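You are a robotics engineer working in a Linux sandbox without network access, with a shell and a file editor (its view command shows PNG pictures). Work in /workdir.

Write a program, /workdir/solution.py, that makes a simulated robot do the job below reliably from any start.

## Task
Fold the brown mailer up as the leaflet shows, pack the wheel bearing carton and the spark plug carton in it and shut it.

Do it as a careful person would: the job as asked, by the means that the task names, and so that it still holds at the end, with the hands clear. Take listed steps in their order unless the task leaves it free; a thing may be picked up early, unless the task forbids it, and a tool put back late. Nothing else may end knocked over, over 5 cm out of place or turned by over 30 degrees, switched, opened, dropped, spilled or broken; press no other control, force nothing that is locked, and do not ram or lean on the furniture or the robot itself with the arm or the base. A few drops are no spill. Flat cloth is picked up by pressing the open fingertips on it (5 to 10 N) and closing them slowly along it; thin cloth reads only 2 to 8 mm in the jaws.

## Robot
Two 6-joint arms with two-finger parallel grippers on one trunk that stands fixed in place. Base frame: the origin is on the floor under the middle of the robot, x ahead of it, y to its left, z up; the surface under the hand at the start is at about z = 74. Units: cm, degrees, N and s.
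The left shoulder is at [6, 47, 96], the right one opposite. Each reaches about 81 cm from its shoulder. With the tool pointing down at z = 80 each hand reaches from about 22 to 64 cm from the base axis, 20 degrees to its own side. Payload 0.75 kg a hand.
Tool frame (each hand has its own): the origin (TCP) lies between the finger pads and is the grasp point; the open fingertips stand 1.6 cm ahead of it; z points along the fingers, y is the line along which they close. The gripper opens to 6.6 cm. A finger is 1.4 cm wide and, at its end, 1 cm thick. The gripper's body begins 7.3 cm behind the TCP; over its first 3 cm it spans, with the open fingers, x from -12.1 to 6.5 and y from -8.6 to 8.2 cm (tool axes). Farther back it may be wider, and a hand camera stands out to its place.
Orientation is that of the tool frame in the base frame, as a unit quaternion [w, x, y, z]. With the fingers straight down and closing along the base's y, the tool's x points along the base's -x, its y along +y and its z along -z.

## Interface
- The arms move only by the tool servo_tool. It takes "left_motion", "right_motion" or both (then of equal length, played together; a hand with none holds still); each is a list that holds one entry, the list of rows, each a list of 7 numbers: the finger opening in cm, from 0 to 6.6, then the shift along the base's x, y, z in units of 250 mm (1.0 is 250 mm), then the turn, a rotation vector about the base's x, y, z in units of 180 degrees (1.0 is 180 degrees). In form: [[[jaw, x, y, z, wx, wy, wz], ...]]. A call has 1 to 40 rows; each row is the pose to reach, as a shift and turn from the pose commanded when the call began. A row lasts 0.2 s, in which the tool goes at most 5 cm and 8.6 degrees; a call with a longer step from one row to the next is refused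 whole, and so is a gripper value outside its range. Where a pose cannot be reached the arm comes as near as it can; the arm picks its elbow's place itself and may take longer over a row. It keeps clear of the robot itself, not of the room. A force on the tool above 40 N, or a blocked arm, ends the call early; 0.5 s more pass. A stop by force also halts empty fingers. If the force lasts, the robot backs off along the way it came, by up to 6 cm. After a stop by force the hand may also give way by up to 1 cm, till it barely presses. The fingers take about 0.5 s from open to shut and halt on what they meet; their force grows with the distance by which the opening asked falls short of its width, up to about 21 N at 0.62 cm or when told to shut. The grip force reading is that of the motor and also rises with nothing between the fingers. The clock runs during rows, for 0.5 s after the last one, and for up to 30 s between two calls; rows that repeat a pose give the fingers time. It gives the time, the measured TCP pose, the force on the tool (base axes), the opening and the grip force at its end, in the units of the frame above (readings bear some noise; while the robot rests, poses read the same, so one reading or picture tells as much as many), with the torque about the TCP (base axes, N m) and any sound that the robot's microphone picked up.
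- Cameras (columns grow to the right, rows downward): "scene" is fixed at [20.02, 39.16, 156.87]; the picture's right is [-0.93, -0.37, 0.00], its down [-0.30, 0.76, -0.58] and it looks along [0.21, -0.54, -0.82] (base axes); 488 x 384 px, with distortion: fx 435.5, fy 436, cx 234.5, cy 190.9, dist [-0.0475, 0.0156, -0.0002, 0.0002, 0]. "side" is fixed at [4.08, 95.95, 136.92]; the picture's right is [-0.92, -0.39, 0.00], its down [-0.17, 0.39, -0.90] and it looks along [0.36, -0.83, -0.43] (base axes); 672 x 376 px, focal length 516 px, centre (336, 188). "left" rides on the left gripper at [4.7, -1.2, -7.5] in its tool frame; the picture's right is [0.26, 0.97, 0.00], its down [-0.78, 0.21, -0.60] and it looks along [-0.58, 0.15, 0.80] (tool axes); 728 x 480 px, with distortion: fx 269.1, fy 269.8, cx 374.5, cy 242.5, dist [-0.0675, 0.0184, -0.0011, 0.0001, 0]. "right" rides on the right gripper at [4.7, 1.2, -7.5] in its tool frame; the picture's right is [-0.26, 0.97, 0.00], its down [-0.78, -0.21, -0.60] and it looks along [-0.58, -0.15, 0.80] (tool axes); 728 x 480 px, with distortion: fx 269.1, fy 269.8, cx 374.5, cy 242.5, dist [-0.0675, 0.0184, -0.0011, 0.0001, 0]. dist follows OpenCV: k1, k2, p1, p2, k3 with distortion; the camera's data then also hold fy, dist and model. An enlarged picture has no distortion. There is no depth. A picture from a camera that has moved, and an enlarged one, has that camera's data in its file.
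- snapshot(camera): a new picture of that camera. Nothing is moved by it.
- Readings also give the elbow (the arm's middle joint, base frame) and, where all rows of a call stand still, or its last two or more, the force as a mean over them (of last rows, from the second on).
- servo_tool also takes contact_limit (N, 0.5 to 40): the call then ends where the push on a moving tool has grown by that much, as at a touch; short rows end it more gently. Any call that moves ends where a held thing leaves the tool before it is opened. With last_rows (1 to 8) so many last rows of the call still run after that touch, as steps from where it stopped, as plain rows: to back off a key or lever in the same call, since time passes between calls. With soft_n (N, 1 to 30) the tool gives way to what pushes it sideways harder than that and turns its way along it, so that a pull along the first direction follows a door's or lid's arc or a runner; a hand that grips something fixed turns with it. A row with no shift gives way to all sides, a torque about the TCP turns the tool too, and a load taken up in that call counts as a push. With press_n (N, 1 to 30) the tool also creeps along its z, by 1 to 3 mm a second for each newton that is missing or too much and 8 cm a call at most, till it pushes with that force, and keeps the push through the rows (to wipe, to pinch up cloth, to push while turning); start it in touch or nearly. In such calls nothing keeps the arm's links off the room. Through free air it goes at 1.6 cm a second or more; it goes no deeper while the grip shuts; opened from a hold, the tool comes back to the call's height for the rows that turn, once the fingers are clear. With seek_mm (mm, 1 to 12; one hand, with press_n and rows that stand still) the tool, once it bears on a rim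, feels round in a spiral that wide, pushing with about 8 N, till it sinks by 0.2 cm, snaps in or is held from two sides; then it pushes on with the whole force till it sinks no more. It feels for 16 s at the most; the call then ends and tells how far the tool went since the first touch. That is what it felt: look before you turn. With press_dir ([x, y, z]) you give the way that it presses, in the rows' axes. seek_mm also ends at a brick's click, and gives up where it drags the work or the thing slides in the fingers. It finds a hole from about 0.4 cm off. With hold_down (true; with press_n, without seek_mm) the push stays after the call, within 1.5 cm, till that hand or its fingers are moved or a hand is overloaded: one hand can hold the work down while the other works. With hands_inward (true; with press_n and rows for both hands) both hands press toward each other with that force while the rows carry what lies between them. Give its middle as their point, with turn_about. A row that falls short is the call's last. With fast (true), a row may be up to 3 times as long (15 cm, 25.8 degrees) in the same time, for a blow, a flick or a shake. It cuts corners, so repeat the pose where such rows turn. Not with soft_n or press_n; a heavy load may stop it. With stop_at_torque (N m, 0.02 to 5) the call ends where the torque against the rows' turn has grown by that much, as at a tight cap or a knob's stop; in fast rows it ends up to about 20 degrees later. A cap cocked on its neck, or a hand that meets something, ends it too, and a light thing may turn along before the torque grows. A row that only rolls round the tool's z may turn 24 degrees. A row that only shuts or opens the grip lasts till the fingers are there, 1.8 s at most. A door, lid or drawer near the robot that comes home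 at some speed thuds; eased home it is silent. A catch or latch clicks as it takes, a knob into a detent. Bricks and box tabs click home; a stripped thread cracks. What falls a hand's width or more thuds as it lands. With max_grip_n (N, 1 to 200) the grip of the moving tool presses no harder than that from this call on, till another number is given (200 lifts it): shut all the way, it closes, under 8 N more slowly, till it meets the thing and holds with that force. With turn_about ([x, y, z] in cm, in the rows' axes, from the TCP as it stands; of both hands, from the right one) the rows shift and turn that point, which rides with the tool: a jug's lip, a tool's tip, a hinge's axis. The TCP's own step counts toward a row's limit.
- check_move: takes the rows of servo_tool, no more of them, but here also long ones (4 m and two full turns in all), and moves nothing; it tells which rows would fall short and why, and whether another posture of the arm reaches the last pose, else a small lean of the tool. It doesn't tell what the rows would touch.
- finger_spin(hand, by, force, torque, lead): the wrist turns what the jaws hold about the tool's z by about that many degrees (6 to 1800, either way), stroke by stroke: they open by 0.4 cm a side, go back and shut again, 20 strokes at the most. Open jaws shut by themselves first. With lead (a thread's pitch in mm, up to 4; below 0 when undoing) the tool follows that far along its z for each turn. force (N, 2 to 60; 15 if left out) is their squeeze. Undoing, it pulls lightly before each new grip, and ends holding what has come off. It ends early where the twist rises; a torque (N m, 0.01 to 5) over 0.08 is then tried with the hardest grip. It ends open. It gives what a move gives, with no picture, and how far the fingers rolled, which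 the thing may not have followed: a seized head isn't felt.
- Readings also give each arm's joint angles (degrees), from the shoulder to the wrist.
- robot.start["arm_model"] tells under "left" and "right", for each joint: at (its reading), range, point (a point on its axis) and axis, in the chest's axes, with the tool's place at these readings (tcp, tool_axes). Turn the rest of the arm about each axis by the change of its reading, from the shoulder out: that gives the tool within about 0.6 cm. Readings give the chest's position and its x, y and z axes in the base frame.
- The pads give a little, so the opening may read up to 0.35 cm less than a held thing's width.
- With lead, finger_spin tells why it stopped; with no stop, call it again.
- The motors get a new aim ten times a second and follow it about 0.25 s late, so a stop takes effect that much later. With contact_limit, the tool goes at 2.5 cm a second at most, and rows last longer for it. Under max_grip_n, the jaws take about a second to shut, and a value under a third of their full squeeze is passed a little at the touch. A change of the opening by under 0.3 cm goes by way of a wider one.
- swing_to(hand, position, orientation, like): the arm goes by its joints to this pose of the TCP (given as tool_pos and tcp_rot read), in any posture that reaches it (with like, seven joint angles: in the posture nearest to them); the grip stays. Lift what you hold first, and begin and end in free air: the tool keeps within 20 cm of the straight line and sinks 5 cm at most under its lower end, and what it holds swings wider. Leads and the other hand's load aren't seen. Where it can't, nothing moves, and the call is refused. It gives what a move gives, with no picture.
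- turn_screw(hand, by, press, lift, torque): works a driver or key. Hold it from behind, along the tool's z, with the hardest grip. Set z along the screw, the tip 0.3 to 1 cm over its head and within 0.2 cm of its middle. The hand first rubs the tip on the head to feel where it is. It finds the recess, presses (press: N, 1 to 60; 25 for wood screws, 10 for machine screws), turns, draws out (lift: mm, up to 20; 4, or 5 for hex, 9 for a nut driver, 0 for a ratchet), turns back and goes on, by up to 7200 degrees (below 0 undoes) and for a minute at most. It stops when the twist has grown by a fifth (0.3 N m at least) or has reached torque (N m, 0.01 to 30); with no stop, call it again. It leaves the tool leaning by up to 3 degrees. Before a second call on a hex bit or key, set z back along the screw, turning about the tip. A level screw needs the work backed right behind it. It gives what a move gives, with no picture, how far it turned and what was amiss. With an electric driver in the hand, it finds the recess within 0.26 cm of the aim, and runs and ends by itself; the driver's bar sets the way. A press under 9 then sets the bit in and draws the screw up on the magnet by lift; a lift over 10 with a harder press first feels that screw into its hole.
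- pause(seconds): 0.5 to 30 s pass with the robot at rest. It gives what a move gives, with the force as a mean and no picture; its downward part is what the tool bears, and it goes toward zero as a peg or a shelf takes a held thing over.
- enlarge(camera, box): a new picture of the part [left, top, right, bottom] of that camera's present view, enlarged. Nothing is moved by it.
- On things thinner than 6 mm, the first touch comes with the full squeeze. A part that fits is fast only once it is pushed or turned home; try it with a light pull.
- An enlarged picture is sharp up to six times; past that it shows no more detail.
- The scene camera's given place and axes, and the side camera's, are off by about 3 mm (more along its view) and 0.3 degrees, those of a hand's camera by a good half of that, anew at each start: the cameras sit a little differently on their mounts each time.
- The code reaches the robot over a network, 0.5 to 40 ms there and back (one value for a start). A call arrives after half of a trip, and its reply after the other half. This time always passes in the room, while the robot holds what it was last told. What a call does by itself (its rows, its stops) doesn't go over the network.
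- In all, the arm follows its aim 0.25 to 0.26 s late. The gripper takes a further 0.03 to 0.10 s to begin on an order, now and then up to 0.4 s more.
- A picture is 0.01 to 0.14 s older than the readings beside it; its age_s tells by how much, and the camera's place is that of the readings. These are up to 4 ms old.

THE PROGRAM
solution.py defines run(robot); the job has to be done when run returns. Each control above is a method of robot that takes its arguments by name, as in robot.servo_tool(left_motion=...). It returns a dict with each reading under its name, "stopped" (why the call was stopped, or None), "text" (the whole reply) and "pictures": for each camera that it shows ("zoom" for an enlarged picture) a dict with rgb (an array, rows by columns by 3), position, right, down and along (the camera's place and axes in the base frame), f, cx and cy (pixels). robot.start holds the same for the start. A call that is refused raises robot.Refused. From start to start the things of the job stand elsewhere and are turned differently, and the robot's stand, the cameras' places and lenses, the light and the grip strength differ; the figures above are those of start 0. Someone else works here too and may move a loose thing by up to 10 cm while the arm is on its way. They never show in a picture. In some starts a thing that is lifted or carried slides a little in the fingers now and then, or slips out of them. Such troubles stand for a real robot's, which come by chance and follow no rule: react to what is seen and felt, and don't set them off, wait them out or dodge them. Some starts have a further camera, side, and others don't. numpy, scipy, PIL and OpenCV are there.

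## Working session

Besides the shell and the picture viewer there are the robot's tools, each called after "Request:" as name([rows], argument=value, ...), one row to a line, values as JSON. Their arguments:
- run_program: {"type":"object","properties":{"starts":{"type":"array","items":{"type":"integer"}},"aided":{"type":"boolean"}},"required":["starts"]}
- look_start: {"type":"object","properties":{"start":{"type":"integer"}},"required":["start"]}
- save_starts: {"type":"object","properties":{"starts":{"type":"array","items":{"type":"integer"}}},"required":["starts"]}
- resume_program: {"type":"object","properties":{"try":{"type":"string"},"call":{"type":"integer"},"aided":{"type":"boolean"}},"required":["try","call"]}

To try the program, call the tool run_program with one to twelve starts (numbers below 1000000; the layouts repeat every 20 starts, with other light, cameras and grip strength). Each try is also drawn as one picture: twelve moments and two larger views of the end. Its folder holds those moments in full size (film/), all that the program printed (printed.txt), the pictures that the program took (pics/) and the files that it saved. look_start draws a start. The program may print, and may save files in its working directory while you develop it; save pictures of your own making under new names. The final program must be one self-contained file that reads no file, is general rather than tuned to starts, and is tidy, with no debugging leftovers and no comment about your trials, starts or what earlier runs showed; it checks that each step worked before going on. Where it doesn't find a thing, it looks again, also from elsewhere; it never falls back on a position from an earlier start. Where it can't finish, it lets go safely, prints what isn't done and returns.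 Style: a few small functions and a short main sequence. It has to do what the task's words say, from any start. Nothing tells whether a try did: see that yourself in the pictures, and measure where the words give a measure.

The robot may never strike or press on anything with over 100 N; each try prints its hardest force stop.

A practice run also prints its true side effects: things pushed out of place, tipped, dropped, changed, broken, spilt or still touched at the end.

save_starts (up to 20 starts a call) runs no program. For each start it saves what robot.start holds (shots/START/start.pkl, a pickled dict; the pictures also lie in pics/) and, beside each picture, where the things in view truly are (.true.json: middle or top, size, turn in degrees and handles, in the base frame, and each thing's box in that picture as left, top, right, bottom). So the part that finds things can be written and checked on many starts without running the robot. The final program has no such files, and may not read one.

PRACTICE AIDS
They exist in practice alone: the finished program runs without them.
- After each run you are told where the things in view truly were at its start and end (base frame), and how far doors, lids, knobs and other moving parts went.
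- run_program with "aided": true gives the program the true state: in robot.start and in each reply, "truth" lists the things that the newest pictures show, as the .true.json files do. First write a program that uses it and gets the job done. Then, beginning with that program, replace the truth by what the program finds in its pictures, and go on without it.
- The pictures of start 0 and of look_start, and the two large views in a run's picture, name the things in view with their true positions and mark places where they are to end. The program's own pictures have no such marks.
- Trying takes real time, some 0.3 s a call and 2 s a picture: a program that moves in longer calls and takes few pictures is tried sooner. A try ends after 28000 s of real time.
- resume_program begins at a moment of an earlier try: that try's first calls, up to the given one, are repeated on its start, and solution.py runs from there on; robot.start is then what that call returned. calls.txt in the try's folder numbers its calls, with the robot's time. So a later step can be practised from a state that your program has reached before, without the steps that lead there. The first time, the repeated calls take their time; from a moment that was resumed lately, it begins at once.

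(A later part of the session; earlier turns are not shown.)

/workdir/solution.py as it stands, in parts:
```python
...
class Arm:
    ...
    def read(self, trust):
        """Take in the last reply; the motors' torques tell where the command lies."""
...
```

```bash
cd /workdir; sed -n 1,350p src/e_steps.py
```

```text
# Getting ready

def survey(cell, box):
    """Find the blank, and learn from pictures of it how far the arms and the cameras are off."""
    for arm in cell.arm.values():
        arm.watch()
    views = cell.views()
    box.state, seen = find_blank(views)
    if seen < .25:
        raise Failed('the mailer was not found')
    middle = np.clip(box.at(0, 3.5), [35, -3, TABLE], [40, 3, TABLE])
    stations = (-4, 8, 8, -8, -80), (6, 0, 9, 25, -60), (0, -5, 14, 35, 20), (7, 6, 15, 10, 80), (-5, 2, 8, 20, 100)
    for s, arm in cell.arm.items():
        for x, y, z, lean, roll in stations:
            p = middle + [x, -s * y, z]
            arm.travel(p, natural(arm.hand, p, lean) @ rz(s * roll), 6.6)
            views.append(cell.view(arm.hand))
        arm.watch()
    box.state, agreement = calibrate(views + cell.views(box.at(0, 3.5)), box.state, cell.cal)
    report('survey', seen, agreement, box.state['x'], box.state['y'], box.state['yaw'], cell.cal)  #dev
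    for arm in cell.arm.values():
        arm.reset()
    if agreement < .7:
        raise Failed('the pictures of the blank do not agree')


# The cartons

def gap(points, carton):
    """The least distance of points from a carton's footprint."""
    local = abs((points - carton.middle) @ rz(carton.yaw)) - A(carton.size) / 2
    return norm(np.maximum(local[..., :2], 0)).min()


def best_grasp(carton, others, target, choices):
    """The grasp pose and the pose that sets the carton down at target; choices are tool axes for the latter."""
    length, width, _ = carton.size
    finger = A([(x, y * side, 0) for x in (-1, 1) for y in (width / 2, width / 2 + 2.2) for side in (-1, 1)])
    ways = (range(0, 360, 90), [0], [0]) if length == width else ((0, 180), (0, -length / 4, length / 4), (0, -18, 18))
    options = []
    for axes, turn, shift, roll, height in product(choices, *ways, (.45, .9)):
        heading, yaw = rz(np.degrees(np.arctan2(-axes[0, 1], axes[1, 1]))), rz(carton.yaw + turn)
        offset = A([shift, 0, height + .7 * bulge(axes) + abs(roll) / 30])
        grasp, rest = (carton.middle + yaw @ offset, yaw @ rx(roll) @ heading.T @ axes), (target + heading @ offset, axes)
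        room = min([gap(grasp[0] + finger @ yaw.T, other) for other in others] + [.6])
        effort = strain('right', *grasp, width + 2.2) + strain('right', *rest, width + 2)
        options.append((effort + 2 * (1 + axes[2, 2]) + abs(shift) / 4 + abs(roll) / 6 + height - 20 * room, grasp, rest))
    return min(options, key=lambda option: option[0])[1:]


def look_for(cell, name):
    """The cartons that are seen from above the table's right side, the named one among them."""
    for x, y in ((42, -30), (32, -24), (50, -24), (40, -38)):
        cell.right.travel(A([x, y, TABLE + 23]), frame(-UP, [0, -1, 0]), 6.6, 23)
        cartons = find_cartons(cell.views(A([x, y + 6, TABLE]), 22, ['right']))
        if name in cartons:
            return cartons
    raise Failed(f'the {name} was not found')


def pick(cell, cartons, name, target, choices):
    """Grip and lift a carton; returns the pose that sets it down."""
    arm, carton = cell.right, cartons[name]
    others = [other for key, other in cartons.items() if key != name]
    for _ in range(4):
        (p, R), rest = best_grasp(carton, others, target, choices)
        arm.travel(p + 7 * UP, R, 6.6, 8)
        views, planned = cell.views(p, 14, ['right']), carton
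        carton = find_cartons(views).get(name) or fit_carton(views, name, planned.middle)
        if norm(carton.middle - planned.middle) < 1.5:
            (p, R), rest = best_grasp(carton, others, target, choices)
            arm.travel(p + 3 * UP, R, min(carton.size[1] + 2.2, 6.6))
            arm.reach(p)
            arm.load = carton.size[1], p, R
            arm.grip(0)
            arm.go(p + 3 * UP, step=.7)
            report('gripped', name, arm.opening)  #dev
            check_grip(arm)
            return rest
    raise Failed(f'the {name} keeps moving')


def check_grip(arm):
    if abs(arm.opening - arm.load[0]) > .6:
        raise Failed('the carton is not in the fingers')


def set_down(arm, p, play):
    """Lower the carton to p and open the fingers by play."""
    arm.go(p, step=.7)
    arm.grip(min(arm.load[0] + play, 6.6))
    arm.load = None


def set_aside(cell, box, name):
    """Put a carton where the mailer will not touch it."""
    arm, blank, cartons = cell.right, in_room(box.state, EDGE), look_for(cell, name)
    size = cartons[name].size
    spots = [A([x, -27, TABLE + .1]) for x in ((28, 55, 47) if size[0] < 5 else (47, 55, 29))]

    def room(spot):
        rim = A([spot + [x * size[0] / 2, y * (size[1] / 2 + 2), 0] for x in (-1, -.5, 0, .5, 1) for y in (-1, 0, 1)])
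        return min([gap(blank, Carton(spot, 0, size)), 1.5] + [gap(rim, other) for key, other in cartons.items() if key != name])

    choices = [ry(lean) @ frame(-UP, [x, 0, 0]) for lean in range(-30, 31, 10) for x in (-1, 1)]
    p, R = pick(cell, cartons, name, max(spots, key=room), choices)
    arm.travel(p + 2.5 * UP, R, 0, 3.5)
    check_grip(arm)
    set_down(arm, p, 2)
    arm.go(p + 7 * UP)
    if gap(p, look_for(cell, name)[name]) > 2:
        raise Failed(f'the {name} does not lie where it was put')


def packed(cell, box, name):
    """Whether a carton is seen inside the mailer."""
    for arm in cell.arm.values():
        arm.watch()
    return box.holds(spot_carton(cell.views(box.at(0, 0), 14), name))


def pack(cell, box, name):
    """Set a carton into the mailer, with the hand leaning clear of the open lid."""
    arm, long = cell.right, CARTONS[name][0][0] > 5
    centre(cell, box)
    if packed(cell, box, name):
        return
    u, v, z, turn, tilt = (-2.4, 1.7, 2.1, 4, [29, 0, 0]) if long else (4.2, -.6, 1.1, 0, [0, -18, 0])
    R = rz(turn) @ (frame(box.way(-.15, 0, -1), box.way(1, 0, 0)) if long else frame(box.way(0, .2, -1), box.way(0, 1, 0)))
    p, R = pick(cell, look_for(cell, name), name, box.at(u, v, z), [R])
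    R, before = rot(rz(box['yaw']) @ tilt) @ R, box.panel('base')
    arm.go(A([arm.goal[0][0], -28, TABLE + 5]), A([31, -28, TABLE + 5]), step=3)
    arm.travel(box.at(22, -6, 8.5), R, 0)
    if box.look() > 4:
        raise Failed('the mailer has been moved')
    shift = box.panel('base') @ np.linalg.inv(before)
    p, R = apply(shift, p), shift[:3, :3] @ R
    above = p + (7.4 - z) * UP - box.way(0, 1, 0) * (2.6 if long else 1.2)
    arm.go((above, R))
    check_grip(arm)
    set_down(arm, p, .5)
    peek('placed')  #dev
    arm.go(above, above + box.way(1, -.3, .3) * 14, step=1.5)
    arm.watch()
    box.look()
    if not packed(cell, box, name):
        raise Failed(f'the {name} is not in the mailer')


# The flat blank

def hold(arm, box, u, v, depth, R, over=5):
    """Press the card on the table with the shut fingertips."""
    for _ in range(3):
        arm.travel(box.at(u, v, 3.5), R, 0, over)
        if box.look() < 1:
            return arm.touch(box.at(u, v, THICK + bulge(R)), depth)
    raise Failed('the mailer keeps moving')


def drag_plan(box, turn):
    """For each hand, the fingertip's poses that drag the blank to the middle and turn it."""
    start, end = box.at(0, 3.5, THICK), HOME + [3.5, 0, THICK]
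    panel, spots = map(A, zip(*[(i, [*(.5 * A(corner) + (np.min(outline, 0) + np.max(outline, 0)) / 4), 0])
                                for i, (name, (*_, outline)) in enumerate(PANELS.items()) if 'top' not in name
                                for corner in outline[::2]]))
    spots = [spot * [1, 1, 0] + start[2] * UP for spot in in_room(box.state, spots, panel) if spot[2] < TABLE + .3]
    tracks = [A([start + t * (end - start) + rz(turn * t) @ (spot - start) for t in np.linspace(0, 1, 7)]) for spot in spots]

    def way(hand, track):
        axes = [natural(hand, p, np.interp(norm((p - shoulder(hand))[:2]), (48, 62), (0, 16))) for p in track]
        poses = [(p + bulge(R) * UP, R, 0) for p, R in zip(track, axes)]
        astray = max(abs(track[:, 1]).max() - 19, 26 - track[:, 0].min(), 0)
        return track, poses, max(strain(hand, p, R) for p, R, _ in poses) + astray

    def cost(pair):
        (left, _, a), (right, _, b) = pair
        return a + b + 3 * max(24 - (left - right)[:, 1].min(), 0) + .01 * norm(left[3] + right[3] - 2 * end)

    return [poses for _, poses, _ in min(product(*([way(hand, track) for track in tracks] for hand in SIDE)), key=cost)]


def align(cell, box, tolerance=2):
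    """Drag the blank with two fingertips until it lies square before the robot, the lid away from it."""
    def raised(poses, height):
        return {arm: [(p + height * UP, R, 0) for p, R, _ in way[poses]] for arm, way in zip(cell.arm.values(), ways)}

    box.look()
    for _ in range(14):
        turn = wrap(HEADING - box['yaw'])
        if abs(turn) < 4 * tolerance and norm(box.at(0, 0) - HOME) < tolerance:
            return
        turn /= abs(turn) // 45 + 1
        ways = drag_plan(box, turn)
        cell.move(raised(slice(1), 4 + 4 * (box['front'] > 20)), step=3.5)
        if box.look() > 1:
            continue
        cell.move(raised(slice(1), 1), step=.7)
        cell.move(raised(slice(1), -.65), step=.5, touching=True)
        for arm, way in zip(cell.arm.values(), ways):
            arm.height = np.clip(arm.height + way[0][0][2] - arm.pose()[0][2], -.5, .5)
        cell.move(raised(slice(None), -.65), step=.8, touching=True)
        cell.move(raised(slice(6, 7), 8))
        x, y, _ = HOME + [3.5, 0, 0] - 3.5 * rz(turn) @ box.way(0, 1, 0)
        box.look({'x': x, 'y': y, 'yaw': box['yaw'] + turn})
        report('heights', cell.left.height, cell.right.height)  #dev
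    raise Failed('the blank does not follow the fingers')


def scoop(hinge, out, axes, angle, radius, tilt, jaw):
    """The pose whose outer finger lies against a flap that is raised by angle about hinge."""
    (c, s), turn = cs(angle), rot(np.cross(UP, out) * tilt)
    return hinge + radius * (c * out + s * UP) + (s * THICK * out - jaw * turn @ out) / 2, turn @ axes, jaw


def bend_handle(cell, box):
    """Bend the lid's right wing up a little: it is the only handle that the flat blank offers."""
    arm = cell.right
    hold(cell.left, box, -7, 15.5, 1.1, natural('left', box.at(-7, 15.5), 24))
    axes = rot(box.way(1, 0, 0) * 6) @ frame(-UP, box.way(0, -1, 0))
    box.look()
    for squeeze, z in zip((.7, .9, .6, .8) * 2, (.07, .07, -.05, -.05, .17, .07, -.15, .07)):
        edge = partial(scoop, box.at(7.77, 15.8, z), box.way(1, 0, 0), axes)
        p, R, _ = edge(0, 5.65, 3, 6.6)
        arm.travel(p + 3 * UP, R, 6.6, 5)
        arm.touch(p, .15)
        arm.work(*[edge(-2.2, 5.05 - squeeze, 3, 5)] * 2)
        arm.work(*[edge(angle, 5.05 - squeeze, 3 + min(angle, 50) / 4, 5) for angle in (2, 5, 9, *range(15, 86, 10))])
        p, R, _ = edge(51, 6.55, 12, 5)
        arm.go((p, R), (p + 5 * UP, R, 6.6))
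        box.look({'right wing': 36})
        if box['right wing'] > 25:
            return
    box.require('right wing', 25)


def handle_pose(box, back, wing, jaw, tip=0):
    """The pose that pinches the right wing, at these angles and with the blank tipped about the front crease."""
    (c, s), crease, tipping = cs(np.interp(back + tip, (10, 100), (0, 26))), box.at(0, -4.6), rot(box.way(1, 0, 0) * tip)
    T = hom(crease - tipping @ crease, tipping) @ box.panel('right wing', back=back, lid=0, **{'right wing': wing})
    return apply(T, [10.2, 15.3, 0]), T[:3, :3] @ frame([-c, -s, 0], [0, 1, 0]), jaw


def take_handle(arm, box):
    """Pinch the right wing."""
    p, R, _ = handle_pose(box, box['back'], max(box['right wing'], 45 - box['back']), 3)
    arm.travel(p - 5 * R[:, 2], R, 3, 10)
    arm.reach(p)
    arm.work((p, R, .2))


def loosen_front(cell, box):
    """Tip the blank about its front crease, so that the front wall stands off the table."""
    arm = cell.right
    if box['front'] > 6:
        return
    if box['right wing'] < 25:
        bend_handle(cell, box)
    hold(cell.left, box, 1, -6, .9, natural('left', box.at(1, -6), 15))
    take_handle(arm, box)
    arm.work(*[handle_pose(box, 0, 45, .2, tip) for tip in (*range(5, 51, 5), 40, 30, 20)], step=2)
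    arm.withdraw(5)
    cell.left.go(cell.left.goal[0] + 9 * UP, step=3)
    arm.watch()
    box.look({'front': 15})
    box.require('front', 6)


def raise_front(cell, box):
    """Scoop the front wall up, pinch it and bend it far enough to stay upright."""
    def axes(lean):
        return rot(-out * lean) @ frame(-UP, box.way(-1, 0, 0))

    def under(angle, radius, jaw):
        lean, tilt = np.interp(angle, (10, 60), (0, 15)), np.interp(angle, (0, 50), (8, 18))
        return scoop(hinge, out, axes(lean), angle, radius, tilt, jaw)

    def pinch(angle, jaw=0):
        return *scoop(hinge, out, axes(np.interp(angle, (90, 140), (15, 28))), angle, 3.8, 90 - angle, 0)[:2], jaw

    align(cell, box)
    loosen_front(cell, box)
    left, arm = cell.left, cell.right
    hold(left, box, -.5, 1, 1.1, frame(box.way(.85, 0, -1), box.way(-1, -.1, 0)), 8)
    hinge, out = box.at(4.2, -4.6, .08), box.way(0, -1, 0)
    if box['front'] < 45:
        p, R, _ = under(2.5, 6.75, 6)
        arm.travel(p + 3 * UP, R, 6, 8)
        arm.go(p, step=.7)
        arm.work(under(3.3, 5.25, 5))
        arm.work(*[under(angle, 4.65, np.interp(angle, (20, 40), (5, 3))) for angle in (10, 15, 20, 30, 40, 50, 60, 68)])
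    else:
        p, R, _ = pinch(box['front'])
        arm.travel(p - 4 * R[:, 2], R, 3, 9)
        arm.reach(p)
    arm.work(pinch(72, 1.5), pinch(72), pinch(72), step=.7)
    peek('pinched', False)  #dev
    left.go(left.goal[0] + box.way(-.5, 0, 1) * 3, box.at(-18, 0, 10))
    arm.work(*[pinch(angle) for angle in (80, 90, 100, 110, 120, 130, 141)], step=.8)
    peek('top')  #dev
    cell.wait(15)
    arm.work(*[pinch(angle) for angle in (130, 120, 105, 88)], step=1)
    arm.withdraw(5)
    for arm in cell.arm.values():
        arm.watch()
    box.look({'front': 85})
    box.require('front', 80, 96)


def against(T, u, v, R):
    """The pose with the shut fingertips on the outer face of a panel."""
    return apply(T, [u, v, 0]) - T[:3, 2] * (THICK / 2 + bulge(R, T[:3, 2])), R, 0


def raise_back(cell, box):
    """Swing the back wall up by the handle, then press it far enough to stay upright."""
    def swung(angle, jaw):
        return handle_pose(box, angle, np.interp(angle, (0, 30, 140), (45, 45, -12)), jaw)

    def pressed(angle):
        R = rot(box.way(-1, 0, 0) * 35) @ rot(box.way(0, -1, 0) * 35) @ frame(-UP, box.way(0, -1, 0))
        return against(box.panel('back', back=angle), -3, 9.6, R)

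    left, arm = cell.left, cell.right
    (align if box['back'] < 20 else centre)(cell, box)
    if box['back'] < 20 and box['right wing'] < 25:
        bend_handle(cell, box)
    hold(left, box, -1.5, -.5, .8, frame(box.way(.2, .3, -1), box.way(.4, 1, 0)), 10)
    take_handle(arm, box)
    arm.work(*[swung(angle, .2) for angle in np.r_[box['back'] + 5:100:5, 100]], swung(100, 0), step=2)
    left.go(left.goal[0] + box.way(-.2, -.2, 1) * 7, box.at(-22, -4, 14))
    left.watch()
    arm.work(*[swung(angle, 0) for angle in range(105, 141, 5)], step=2)
    box.look({'back': 134, 'lid': 7, 'right wing': -11})
    box.require('back', 120)
    p, R, _ = pressed(box['back'])
    left.turn_aside(R, 0)
    left.go(box.at(-22, 9, 9), p + box.way(0, 1, .6) * 4, step=3)
    left.go(p, step=.7)
    left.work(pressed(140), pressed(148), step=.4)
    peek('both')  #dev
    arm.withdraw(6, 4)
    left.work(pressed(154), pressed(159), step=.4)
    peek('pressed')  #dev
    cell.wait(30)
    left.work(*[pressed(angle) for angle in (150, 135, 120, 105, 90, 80)], step=.6)
    left.go(box.at(-6, 8.5, 6.5), box.at(-22, 9, 10))
    for arm in cell.arm.values():
```

```bash
cd /workdir; sed -n 351,660p src/e_steps.py
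```

```text
        arm.watch()
    box.look({'back': 90, 'lid': 0, 'right wing': 0})
    box.require('back', 82, 102)


# The standing mailer

def release(cell, box):
    """Let go of the front wall."""
    if box.holder:
        arm, box.holder = cell.arm[box.holder], 0
        arm.work(arm.goal[0] + .5 * UP)
        arm.withdraw(5)
        arm.watch()
        box.look()


def clamp(cell, box, s):
    """Hold the mailer by its front wall with the hand of side s, where the other hand can work on it."""
    def pose(front):
        R = rot(box.way(1, 0, 0) * tilt) @ frame(box.way(-.53 * s, 0, -.85), box.way(-s, 0, 0))
        return apply(box.panel('front', front=front), [5 * s, -8.7, 0]), R

    if box.holder == s:
        return
    release(cell, box)
    arm, tilt = cell.arm[s], 7 if min(box['left top'], box['right top']) > 70 else 3
    arm.turn_aside(pose(90)[1], 3)
    for _ in range(3):
        p, R = pose(box['front'])
        arm.travel(p - 4 * R[:, 2], R, 3, 10)
        if box.look() < 1:
            break
    arm.reach(*pose(box['front']))
    arm.work((None, None, 0), pose(90 - tilt), step=2)
    box.holder, home, turn = s, A([37.5, -1.5 - 2.5 * s, TABLE]), rz(HEADING - box['yaw'])
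    p, R = arm.goal
    arm.work((home + turn @ (p - box.at(0, 0)), turn @ R), step=.7, turn=3)
    arm.work(arm.goal[0] - .7 * UP)
    if box.look({'x': home[0], 'y': home[1], 'yaw': HEADING, 'front': 90 - tilt}) > 1.5:
        raise Failed('the front wall is not in the fingers')


def centre(cell, box):
    """Leave the mailer standing free before the robot."""
    if norm(box.at(0, 0) - [37.5, 0, TABLE]) > 3 or abs(wrap(box['yaw'] - HEADING)) > 8:
        release(cell, box)
        clamp(cell, box, -1)
    release(cell, box)


def ear_is_in(cell, box, s, f):
    """Whether an ear stands square, seen from the waiting hand."""
    ear = EARS[s, f]
    if ear_stands_out(cell.view(HAND[s]), box.state, ear):
        box.state[ear] = min(box[ear], 45)
    return box[ear] > 70


def fold_ear(cell, box, s, f):
    """Push the front (f = -1) or back ear of a side round with a fingertip, far enough to stay square."""
    def pose(angle):
        lean, radius, z = (np.interp(angle, (30, 110), ends) for ends in ((0, 22), (3.1, 2.2), (1.9, 2.8)))
        R, (c, n) = frame(rz(-s * lean) @ box.way(-s, 0, -np.interp(angle, (0, 70), (1, .76))), -UP), cs(angle)
        behind = box.way(s * n, f * c, 0)
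        return box.at(s * (8.34 + radius * c), f * (4.6 - radius * n), z) + behind * (bulge(R, behind) + .03), R, 0

    clamp(cell, box, -s)
    arm, (p, R, _), top = cell.arm[s], pose(-30), 149 + 4 * f
    p = p + box.way(0, 1, 0) * 1.4 * (f > 0)    # the back wall leans outward
    arm.turn_aside(R, 0)
    arm.travel(p + box.way(s, 0, 1) * 6, R, 0, 8)
    arm.go(p, step=1.5)
    arm.work(*[pose(angle) for angle in (*range(-10, top, 20), top)], step=.6)
    peek('ear')  #dev
    cell.wait(15)
    arm.go(pose(120), pose(85), (box.at(s * 16, 0, 7), pose(100)[1]))
    arm.watch()
    box.look({EARS[s, f]: 90})
    if not ear_is_in(cell, box, s, f):
        raise Failed(f'the {EARS[s, f]} has sprung back')


def raise_side(cell, box, s):
    """Lift the mailer a little, slip a finger under a side wall and bend it up."""
    def under(angle, radius):
        return scoop(box.at(s * 8.58, -2), box.way(s, 0, 0), frame(-UP, box.way(0, -1, 0)), angle, radius, 30, jaw)

    outer, top, inner = (f'{HAND[s]} {name}' for name in ('outer', 'top', 'inner'))
    clamp(cell, box, -s)
    kinked = box[top] + box[inner] > 30    # as happens when the front ear keeps the wall down
    for f in (1, -1):
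        if box[outer] < 30 and (kinked and f < 0 or not ear_is_in(cell, box, s, f)):
            fold_ear(cell, box, s, f)
    arm, holder, jaw = cell.arm[s], cell.arm[-s], 0 if kinked else 5
    low, (p, R, _) = holder.goal[0], under(3.3, 14)
    arm.turn_aside(R, jaw)
    arm.travel(p + 3 * UP, R, jaw, 9)
    cell.move({holder: [low + 2.7 * UP], arm: [p]}, step=.7, touching=True)
    arm.work(under(4, 11.1))
    cell.move({holder: [low], arm: [under(12, 10.6)]}, step=.5, touching=True)
    arm.work(*[under(*way) for way in ((25, 9.8), (35, 9.2), (50, 8.5), (65, 8), (85, 7.7))], step=.55)
    cell.wait(10)
    arm.go(*[under(*way) for way in ((70, 8), (45, 9), (30, 13.5), (40, 18))])
    arm.watch()
    box.look({outer: 46})
    box.require(outer, 30)


def astride(box, s, u, height, jaw, **angles):
    """The pose astride a side of the lid: its front finger at u and height before the lid's inner face."""
    T = box.panel('lid', **angles)
    return apply(T, [s * u, 15.2, height - jaw / 2]), T[:3, :3] @ frame([-.906 * s, -.423, 0], [0, -1, 0]), jaw


def straighten(cell, box, s):
    """Push the back wall upright: if it leans, its ears stand in the way of the side walls' tops."""
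    arm = cell.arm[s]
    for _ in range(3):
        p, R, _ = astride(box, s, 10.5, -3.5, 0)
        arm.turn_aside(R, 0)
        arm.travel(p + box.way(s, 0, 0) * 7, R, 0, 12)
        arm.go(p, step=1.5)
        arm.work(astride(box, s, 10.5, -.6, 0, back=92, lid=0))
        peek('pushed')  #dev
        cell.wait(3)
        arm.work((p, R), step=.25)
        peek('released')  #dev
        arm.go(p + box.way(s, 0, 0) * 7)
        arm.watch()
        box.look({'back': 87})
        if box['back'] > 84:
            return


def side_pose(box, s, u, z, tilt, jaw):
    """The pose over a side wall with the inner finger's pad at u and z."""
    c, n = cs(tilt)
    R = rot(box.way(1, 0, 0) * 12) @ frame(box.way(-s * n, 0, -c), box.way(0, 1, 0))
    return box.at(s * u, -1.5, z) + box.way(s * c, 0, -n) * jaw / 2, R, jaw


def latch(cell, box, s):
    """Pinch the doubled side wall and draw it down until its tab clicks home."""
    arm, pose, clicks = cell.arm[s], partial(side_pose, box, s), cell.clicks
    for force, depth in ((12, .6), (20, .2)):
        arm.work(*[pose(8.33, 2.4, 0, 0)] * 3, max_grip_n=200)
        with suppress(Failed):
            arm.work(*[pose(8.33, 2.4, 0, 0)] * 2, pose(8.33, depth, 0, 0), step=.3, max_grip_n=force)
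        peek(f'down {force}')  #dev
        if cell.clicks > clicks:
            break
        arm.work(pose(7.2, 1, 0, 1.5), pose(7.2, 2.4, 0, 1.5))
    arm.go(pose(7, 2, 0, 3), pose(7, 8.5, 0, 3), max_grip_n=200)
    return cell.clicks > clicks


def press_top(cell, box, s):
    """Press on the top of a side wall until its tab clicks home."""
    arm, clicks = cell.arm[s], cell.clicks
    for v in (.5, -2):
        p, R = box.at(s * 8.33, v, 6.1), rot(box.way(1, 0, 0) * 22) @ frame(-UP, box.way(0, 1, 0))
        arm.go((p + 2.5 * UP, R, 0), (p + 2.5 * UP, R, 0), p + .7 * UP)
        arm.work(p - 1.3 * UP, step=.3)
        peek('top pressed')  #dev
        arm.go(p + 2.5 * UP)
        if cell.clicks > clicks:
            return


def side_way(box, s):
    """The side_pose points that lead to the pinch, for a wall that is closed, half rolled or still straight."""
    outer, top, inner = (box[f'{HAND[s]} {name}'] for name in ('outer', 'top', 'inner'))
    if outer > 75 and top + inner > 60:
        way = [(4.25, 9, 0, 5.5), (4.25, 4.5, 0, 5.5)]
    elif top + inner > 60:
        way = [(11, 7.2, 20, 6.6), (8, 7, 23, 6.6), (6.3, 6.9, 26, 6.6), (4.8, 6.8, 26, 4.5), (4.4, 5.4, 15, 4.5)]
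    else:
        way = [(19, 6, 15, 0), (15, 6, 17, 0), (11.5, 7.7, 20, 0), (8.5, 8.5, 22, 0), (7, 8.7, 24, 1.5),
               (6.3, 8.4, 25, 3), (5.4, 7.6, 26, 4.5), (4.8, 6.8, 26, 4.5), (4.4, 5.4, 15, 4.5)]
    return way + [(4.25, 4, 0, 4.5), (4.75, 3.4, 0, 4), (5.25, 3, 0, 3.5), (5.75, 2.6, 0, 3), (6.25, 2.4, 0, 2.5),
                  (7.2, 2.4, 0, 1.5)]


def roll_side(cell, box, s):
    """Fold a side wall's top and inner wall over the ears, and latch them."""
    outer, top, inner, wing = (f'{HAND[s]} {name}' for name in ('outer', 'top', 'inner', 'wing'))
    arm, clicks = cell.arm[s], box.clicks_before.setdefault(s, cell.clicks)
    if cell.clicks == clicks or box[outer] < 80:
        clamp(cell, box, -s)
        straighten(cell, box, s)
        (p, R, jaw), *way = (side_pose(box, s, *point) for point in side_way(box, s))
        arm.turn_aside(R, jaw)
        arm.travel(p + box.way(s, 0, 1) * 4, R, jaw, 12)
        peek('before')  #dev
        arm.go(p, step=1.5)
        arm.work(*way, step=.55)
        if not latch(cell, box, s):
            press_top(cell, box, s)
        arm.go(box.at(s * 18, -5, 12))
        arm.watch()
    box.look({outer: 90, top: 90, inner: 90, 'back': 84, wing: box[wing]})
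    box.require(outer, 80)
    if cell.clicks == clicks:
        raise Failed('the tab has not clicked home')


def fold_tuck(cell, box, s):
    """Pinch the tuck flap and bend it toward the mailer."""
    def pose(angle, jaw=0):
        T = box.panel('tuck', tuck=angle)
        return apply(T, [s * 4.6, 22, 0]), T[:3, :3] @ frame([-.927 * s, -.375, 0], [0, 1, 0]), jaw

    clamp(cell, box, -s)
    arm, (p, R, _) = cell.arm[s], pose(box['tuck'])
    arm.turn_aside(R, 4)
    arm.travel(p - 6 * R[:, 2] + box.way(s, 0, 0) * 6, R, 4, 16)
    arm.go(p - 6 * R[:, 2])
    arm.reach(p)
    arm.grip(0)
    arm.work(*[pose(angle) for angle in (*np.r_[box['tuck'] + 10:100:10], 100, 85, 70, 55)], step=.7)
    arm.withdraw(7)
    arm.watch()
    box.look({'tuck': 50})
    box.require('tuck', 35)


def fold_wing(cell, box, s):
    """Push a wing round and squeeze it against the lid, far enough to stay square."""
    clamp(cell, box, -s)
    arm, pose, wing = cell.arm[s], partial(astride, box, s), f'{HAND[s]} wing'
    upright = partial(pose, back=88, lid=2)
    p, R, _ = pose(12, -3.5, 1)
    arm.turn_aside(R, 1)
    arm.travel(p + box.way(s, 0, 0) * 6, R, 1, 12)
    arm.go(p, step=1.5)
    way = [(11.6, -.5, 2), (11, 1.2, 4), (9.8, 2.4, 5.5), (8.3, 3, 6), (6.5, 3.1, 5), (5, 3, 3.8), (2.6, 2.9, 3.2),
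           (2.2, 2.3, 2.4), (2.2, 2.3, 2.4)]
    arm.work(*[upright(*point) for point in way], step=.6)
    peek('squeezed')  #dev
    cell.wait(15)
    arm.go(*[upright(2.6, height, height + .4) for height in (3, 3.8, 4.6, 5.4, 6.2)], upright(16, 6.2, 6.6), step=1)
    arm.watch()
    box.look({wing: 90})
    box.require(wing, 82)


def on_tuck(box, lid, tuck, jaw=3.9):
    """The pose with the front finger on the tuck flap and the rear one over the lid; lid counts from upright."""
    T, lean = box.panel('tuck', lid=lid + 90 - box['back'], tuck=tuck), rot(box.way(1, 0, 0) * np.interp(lid, (40, 65), (0, 16)))
    R = lean @ frame(box.way(.4, 0, -1), box.way(-1, 0, 0))
    pad = apply(T, [0, 22.45, 0]) - T[:3, 2] * (THICK / 2 + .6 * abs(T[:3, 2] @ R[:, 0]))
    return pad + lean @ box.way(0, 1, 0) * jaw / 2, R, jaw


def on_lid(box, lid, jaw=6.6):
    """The pose with the rear finger on the middle of the lid and the front one clear of the front wall."""
    p = apply(box.panel('lid', lid=lid + 90 - box['back']), [0, 15.05, -THICK / 2])
    lean = rot(box.way(1, 0, 0) * np.interp(jaw, (3.9, 5.7), (16, 0)))
    return p + .25 * UP - lean @ box.way(0, 1, 0) * jaw / 2, lean @ frame(box.way(.4, 0, -1), box.way(-1, 0, 0)), jaw


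def tuck_in(cell, box):
    """Bring the lid down with the tuck flap curled behind the front wall; the other hand keeps the mailer from sliding."""
    centre(cell, box)
    left, right = cell.left, cell.right
    p, R, jaw = on_tuck(box, box['back'] + box['lid'] - 90, box['tuck'])
    left.turn_aside(R, jaw)
    left.travel(p + 2.5 * UP, R, jaw, 22)
    left.work(*[on_tuck(box, *way) for way in ((0, 60), (2, 75), (8, 85), (20, 90), (32, 94))])
    box.look({'lid': 125 - box['back'], 'tuck': 90})
    box.require('lid', 22)
    p, R, _ = against(box.panel('back'), .5, 8.8, frame(box.way(-.7, -.25, -.67), box.way(0, 1, 0)) @ rz(-35))
    right.turn_aside(R, 0)
    right.travel(p + box.way(1, .6, .6) * 7, R, 0, 12)
    right.go(p + box.way(0, 1, 0) * 1.2, p, step=.7)
    for ways in (((36, 99), (41, 106), (46, 112)), ((53, 118), (60, 119), (66, 116))):
        left.work(*[on_tuck(box, *way) for way in ways], step=.4)
        peek(str(ways[-1]))  #dev
    left.work(*[on_lid(box, *way) for way in np.linspace((73, 3.9), (83, 6.6), 7)], step=.3)
    peek('83')  #dev
    right.go(p + box.way(0, 1, 0), p + box.way(1, .6, .6) * 7, step=1)
    right.watch()


def shut(cell, box):
    """Tuck the flap in and press the lid home."""
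    left = cell.left
    if box['lid'] < 45:
        tuck_in(cell, box)
    else:
        p, R, jaw = on_lid(box, box['back'] + box['lid'] - 90)
        left.turn_aside(R, jaw)
        left.travel(p + 2 * UP, R, jaw, 12)
    left.work(on_lid(box, 90), on_lid(box, 96), step=.3)
    peek('pressed')  #dev
    cell.wait(20)
    left.go(left.goal[0] + 4 * UP, step=.7)
    left.watch()
    cell.wait(5)
    box.look({'lid': 90, 'tuck': 90})
    box.require('lid', 82)
    box.require('tuck', 65)
```

```bash
cd /workdir; cat > final.sh <<'E'
#!/bin/bash
cd /workdir; cat src/*.py | grep -v '#dev' > solution.py; python3 -m py_compile solution.py && wc solution.py
grep -nE 'peek|report\(|truth|pickle|open\(' solution.py
python3 - <<'P'
import ast,re,builtins
src=open('/workdir/solution.py').read(); t=ast.parse(src)
names=[n.name for n in ast.walk(t) if isinstance(n,(ast.FunctionDef,ast.ClassDef))]
for n in set(names):
    if len(re.findall(r'\b'+n+r'\b',src))<2 and not n.startswith('__'): print('unused',n)
print('max line',max(map(len,src.splitlines())), sum(len(l)>130 for l in src.splitlines()))
P
E
chmod +x final.sh; ./final.sh; python3 -m pyflakes solution.py 2>&1 | head; mkdir -p dev2/final_a; cp src/*.py dev2/final_a/
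```

```text
 1547  9752 70627 solution.py
unused run
max line 131 1
python3.13: No module named pyflakes
```

Request:
run_program(starts=[80,81,82,83,84,85,86,87,88,89])

```text
start 80: the program ran to its end; ended at 1169 s after 637 calls; force stops 0; side effects: none; picture: runs/061_start80/film.png
truly, at the start (base frame, cm): brown mailer middle [38.1, -1.4, 74.1], turned -81.0 degrees; wheel bearing carton middle [38.2, -27.2, 74.8], turned 101.0 degrees; brown mailer inside top [38.5, -1.4, 74.2], turned -81.0 degrees; spark plug carton middle [56.6, -22.1, 75.0], turned -37.0 degrees; brown mailer left outer wall middle [36.2, 10.0, 74.1], turned to -0.0 degrees (shut 90.0, open 0.0); brown mailer front wall middle [30.7, -2.6, 74.1], turned to 0.0 degrees (shut 90.0, open 0.0); brown mailer left front ear middle [29.1, 7.6, 74.1], turned to -0.0 degrees (shut 90.0, open 0.0); brown mailer left wall top middle [35.7, 13.1, 74.1], turned to -0.0 degrees (shut 90.0, open 0.0); brown mailer right inner wall middle [41.0, -19.0, 74.1], turned to -0.0 degrees (shut 90.0, open 0.0); brown mailer back wall middle [45.5, -0.2, 74.1], turned to -0.0 degrees (shut 90.0, open 0.0); brown mailer left back ear middle [43.7, 10.0, 74.1], turned to 0.0 degrees (shut 90.0, open 0.0); brown mailer left inner wall middle [35.2, 16.2, 74.1], turned to -0.0 degrees (shut 90.0, open 0.0); brown mailer right wall top middle [40.4, -16.0, 74.1], turned to -0.0 degrees (shut 90.0, open 0.0); brown mailer right front ear middle [32.5, -12.8, 74.1], turned to -0.0 degrees (shut 90.0, open 0.0); brown mailer right outer wall middle [39.9, -12.8, 74.1], turned to -0.0 degrees (shut 90.0, open 0.0); brown mailer lid middle [52.9, 1.0, 74.1], turned to -0.0 degrees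 (shut 90.0, open 0.0)
truly, at the end (base frame, cm): brown mailer middle [36.8, 0.8, 74.1], turned -89.0 degrees; wheel bearing carton middle [36.6, -3.7, 75.0], turned -88.0 degrees; brown mailer inside top [37.2, 0.8, 74.2], turned -89.0 degrees; spark plug carton middle [38.5, 3.3, 75.2], turned 94.0 degrees; brown mailer left wall top middle [36.6, 9.2, 80.0], turned to 88.2 degrees (shut 90.0, open 0.0); brown mailer right wall top middle [37.0, -7.6, 80.0], turned to 89.3 degrees (shut 90.0, open 0.0); brown mailer left outer wall middle [36.6, 9.4, 77.1], turned to 89.5 degrees (shut 90.0, open 0.0); brown mailer left front ear middle [33.6, 9.1, 77.1], turned to 89.3 degrees (shut 90.0, open 0.0); brown mailer left lid wing middle [36.6, 8.4, 77.6], turned to 92.8 degrees (shut 90.0, open 0.0); brown mailer left inner wall middle [36.6, 8.9, 77.1], turned to 91.1 degrees (shut 90.0, open 0.0); brown mailer left back ear middle [39.1, 9.2, 76.8], turned to 89.4 degrees (shut 90.0, open 0.0); brown mailer right front ear middle [33.9, -7.6, 77.1], turned to 89.3 degrees (shut 90.0, open 0.0); brown mailer right outer wall middle [37.0, -7.8, 77.1], turned to 89.5 degrees (shut 90.0, open 0.0); brown mailer right lid wing middle [37.0, -6.9, 77.6], turned to 92.4 degrees (shut 90.0, open 0.0); brown mailer right inner wall middle [36.9, -7.3, 77.1], turned to 90.0 degrees (shut 90.0, open 0.0); brown mailer right back ear middle [39.5, -7.5, 76.8], turned to 89.4 degrees (shut 90.0, open 0.0)
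truly, parts that move: brown mailer left outer wall turns from 90 (shut) to 0 (open) degrees: -0 at the start, -1.4 to 90.4 on the way, 89.5 at the end; brown mailer front wall turns from 90 (shut) to 0 (open) degrees: 0 at the start, 0 to 142.3 on the way, 82.2 at the end; brown mailer left front ear turns from 90 (shut) to 0 (open) degrees: -0 at the start, -4.8 to 142.7 on the way, 89.3 at the end; brown mailer left wall top turns from 90 (shut) to 0 (open) degrees: -0 at the start, -0.4 to 97.4 on the way, 88.2 at the end; brown mailer right inner wall turns from 90 (shut) to 0 (open) degrees: -0 at the start, -0 to 108 on the way, 90 at the end; brown mailer back wall turns from 90 (shut) to 0 (open) degrees: -0 at the start, -0.6 to 152.9 on the way, 91.2 at the end; brown mailer left back ear turns from 90 (shut) to 0 (open) degrees: 0 at the start, -27.7 to 144.9 on the way, 89.4 at the end; brown mailer left inner wall turns from 90 (shut) to 0 (open) degrees: -0 at the start, -0 to 108.3 on the way, 91.1 at the end
The mailer is packed and shut.

start 81: the program ran to its end; ended at 1254 s after 707 calls; force stops 0; side effects: none; picture: runs/061_start81/film.png
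truly, at the start (base frame, cm): brown mailer middle [41.5, 6.9, 74.1], turned -152.0 degrees; wheel bearing carton middle [60.6, -27.1, 74.8], turned 25.0 degrees; brown mailer inside top [41.7, 6.5, 74.2], turned -152.0 degrees; spark plug carton middle [40.6, -32.6, 75.0], turned 15.0 degrees; brown mailer right front ear middle [28.9, 8.6, 74.1], turned to -0.0 degrees (shut 90.0, open 0.0); brown mailer front wall middle [38.0, 13.5, 74.1], turned to 0.0 degrees (shut 90.0, open 0.0); brown mailer right outer wall middle [31.3, 1.5, 74.1], turned to -0.0 degrees (shut 90.0, open 0.0); brown mailer right wall top middle [28.4, 0.0, 74.1], turned to -0.0 degrees (shut 90.0, open 0.0); brown mailer right inner wall middle [25.7, -1.4, 74.1], turned to -0.0 degrees (shut 90.0, open 0.0); brown mailer right back ear middle [35.8, -4.5, 74.1], turned to 0.0 degrees (shut 90.0, open 0.0); brown mailer left front ear middle [47.2, 18.2, 74.1], turned to -0.0 degrees (shut 90.0, open 0.0); brown mailer back wall middle [45.0, 0.2, 74.1], turned to -0.0 degrees (shut 90.0, open 0.0); brown mailer left outer wall middle [51.7, 12.2, 74.1], turned to -0.0 degrees (shut 90.0, open 0.0); brown mailer right lid wing middle [39.7, -11.1, 74.1], turned to 0.0 degrees (shut 90.0, open 0.0); brown mailer left wall top middle [54.6, 13.7, 74.1], turned to -0.0 degrees (shut 90.0, open 0.0); brown mailer left back ear middle [54.1, 5.1, 74.1], turned to 0.0 degrees (shut 90.0, open 0.0)
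truly, at the end (base frame, cm): brown mailer middle [37.3, 0.9, 74.1], turned -89.0 degrees; wheel bearing carton middle [36.8, -3.6, 75.0], turned 91.0 degrees; brown mailer inside top [37.7, 0.9, 74.2], turned -89.0 degrees; spark plug carton middle [39.0, 3.3, 75.2], turned 97.0 degrees; brown mailer left wall top middle [37.1, 9.2, 80.0], turned to 93.2 degrees (shut 90.0, open 0.0); brown mailer right wall top middle [37.5, -7.5, 80.0], turned to 90.3 degrees (shut 90.0, open 0.0); brown mailer left outer wall middle [37.1, 9.5, 77.1], turned to 89.6 degrees (shut 90.0, open 0.0); brown mailer left front ear middle [34.2, 9.2, 77.1], turned to 89.3 degrees (shut 90.0, open 0.0); brown mailer left lid wing middle [37.2, 8.4, 77.6], turned to 94.8 degrees (shut 90.0, open 0.0); brown mailer left inner wall middle [37.1, 9.0, 77.1], turned to 86.1 degrees (shut 90.0, open 0.0); brown mailer right front ear middle [34.5, -7.5, 77.1], turned to 89.3 degrees (shut 90.0, open 0.0); brown mailer left back ear middle [39.7, 9.3, 76.8], turned to 89.4 degrees (shut 90.0, open 0.0); brown mailer right outer wall middle [37.5, -7.7, 77.1], turned to 89.5 degrees (shut 90.0, open 0.0); brown mailer right lid wing middle [37.5, -6.8, 77.6], turned to 90.7 degrees (shut 90.0, open 0.0); brown mailer right inner wall middle [37.5, -7.2, 77.1], turned to 89.0 degrees (shut 90.0, open 0.0); brown mailer right back ear middle [40.0, -7.4, 76.8], turned to 89.4 degrees (shut 90.0, open 0.0)
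truly, parts that move: brown mailer right front ear turns from 90 (shut) to 0 (open) degrees: -0 at the start, -5.1 to 144.7 on the way, 89.3 at the end; brown mailer front wall turns from 90 (shut) to 0 (open) degrees: 0 at the start, -0.3 to 142 on the way, 83 at the end; brown mailer right outer wall turns from 90 (shut) to 0 (open) degrees: -0 at the start, -0.9 to 90.3 on the way, 89.5 at the end; brown mailer right wall top turns from 90 (shut) to 0 (open) degrees: -0 at the start, -0 to 95.1 on the way, 90.3 at the end; brown mailer right inner wall turns from 90 (shut) to 0 (open) degrees: -0 at the start, -0 to 108.3 on the way, 89 at the end; brown mailer right back ear turns from 90 (shut) to 0 (open) degrees: 0 at the start, -13.3 to 140.7 on the way, 89.4 at the end; brown mailer left front ear turns from 90 (shut) to 0 (open) degrees: -0 at the start, -4.4 to 143.6 on the way, 89.3 at the end; brown mailer back wall turns from 90 (shut) to 0 (open) degrees: -0 at the start, -0.5 to 152.7 on the way, 91 at the end
set aside spark plug carton: stopped in row 4 (right hand): the held thing left the tool; the commanded pose is now the measured one
The mailer is packed and shut.

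start 82: the program ran to its end; ended at 1131 s after 601 calls; force stops 0; side effects: none; picture: runs/061_start82/film.png
truly, at the start (base frame, cm): brown mailer middle [34.9, 1.5, 74.1], turned -85.0 degrees; wheel bearing carton middle [33.3, -32.7, 74.8], turned 107.0 degrees; brown mailer inside top [35.3, 1.5, 74.2], turned -85.0 degrees; spark plug carton middle [30.7, -24.1, 75.0], turned -122.0 degrees; brown mailer left outer wall middle [33.8, 13.0, 74.1], turned to -0.0 degrees (shut 90.0, open 0.0); brown mailer front wall middle [27.4, 0.8, 74.1], turned to 0.0 degrees (shut 90.0, open 0.0); brown mailer back wall middle [42.4, 2.2, 74.1], turned to -0.0 degrees (shut 90.0, open 0.0); brown mailer left front ear middle [26.6, 11.1, 74.1], turned to -0.0 degrees (shut 90.0, open 0.0); brown mailer left back ear middle [41.3, 12.4, 74.1], turned to 0.0 degrees (shut 90.0, open 0.0); brown mailer left wall top middle [33.5, 16.1, 74.1], turned to -0.0 degrees (shut 90.0, open 0.0); brown mailer left inner wall middle [33.3, 19.2, 74.1], turned to -0.0 degrees (shut 90.0, open 0.0); brown mailer right inner wall middle [36.5, -16.3, 74.1], turned to -0.0 degrees (shut 90.0, open 0.0); brown mailer right outer wall middle [36.0, -10.0, 74.1], turned to -0.0 degrees (shut 90.0, open 0.0); brown mailer lid middle [49.8, 2.8, 74.1], turned to -0.0 degrees (shut 90.0, open 0.0); brown mailer right front ear middle [28.5, -9.5, 74.1], turned to -0.0 degrees (shut 90.0, open 0.0); brown mailer right back ear middle [43.2, -8.1, 74.1], turned to 0.0 degrees (shut 90.0, open 0.0)
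truly, at the end (base frame, cm): brown mailer middle [36.6, 1.0, 74.1], turned -88.0 degrees; wheel bearing carton middle [36.0, -3.6, 75.0], turned -89.0 degrees; brown mailer inside top [37.0, 1.0, 74.2], turned -88.0 degrees; spark plug carton middle [38.7, 3.5, 75.2], turned -83.0 degrees; brown mailer left wall top middle [36.4, 9.3, 80.0], turned to 90.7 degrees (shut 90.0, open 0.0); brown mailer right wall top middle [36.8, -7.4, 80.0], turned to 89.0 degrees (shut 90.0, open 0.0); brown mailer left lid wing middle [36.6, 8.7, 77.6], turned to 89.0 degrees (shut 90.0, open 0.0); brown mailer left outer wall middle [36.4, 9.6, 77.1], turned to 89.5 degrees (shut 90.0, open 0.0); brown mailer left front ear middle [33.4, 9.2, 77.1], turned to 89.3 degrees (shut 90.0, open 0.0); brown mailer left inner wall middle [36.4, 9.0, 77.1], turned to 88.6 degrees (shut 90.0, open 0.0); brown mailer left back ear middle [39.0, 9.4, 76.9], turned to 89.4 degrees (shut 90.0, open 0.0); brown mailer right front ear middle [33.8, -7.5, 77.1], turned to 89.3 degrees (shut 90.0, open 0.0); brown mailer right outer wall middle [36.8, -7.6, 77.1], turned to 89.5 degrees (shut 90.0, open 0.0); brown mailer right lid wing middle [37.0, -6.8, 77.6], turned to 90.1 degrees (shut 90.0, open 0.0); brown mailer right inner wall middle [36.8, -7.1, 77.1], turned to 90.3 degrees (shut 90.0, open 0.0); brown mailer right back ear middle [39.5, -7.3, 76.9], turned to 89.4 degrees (shut 90.0, open 0.0)
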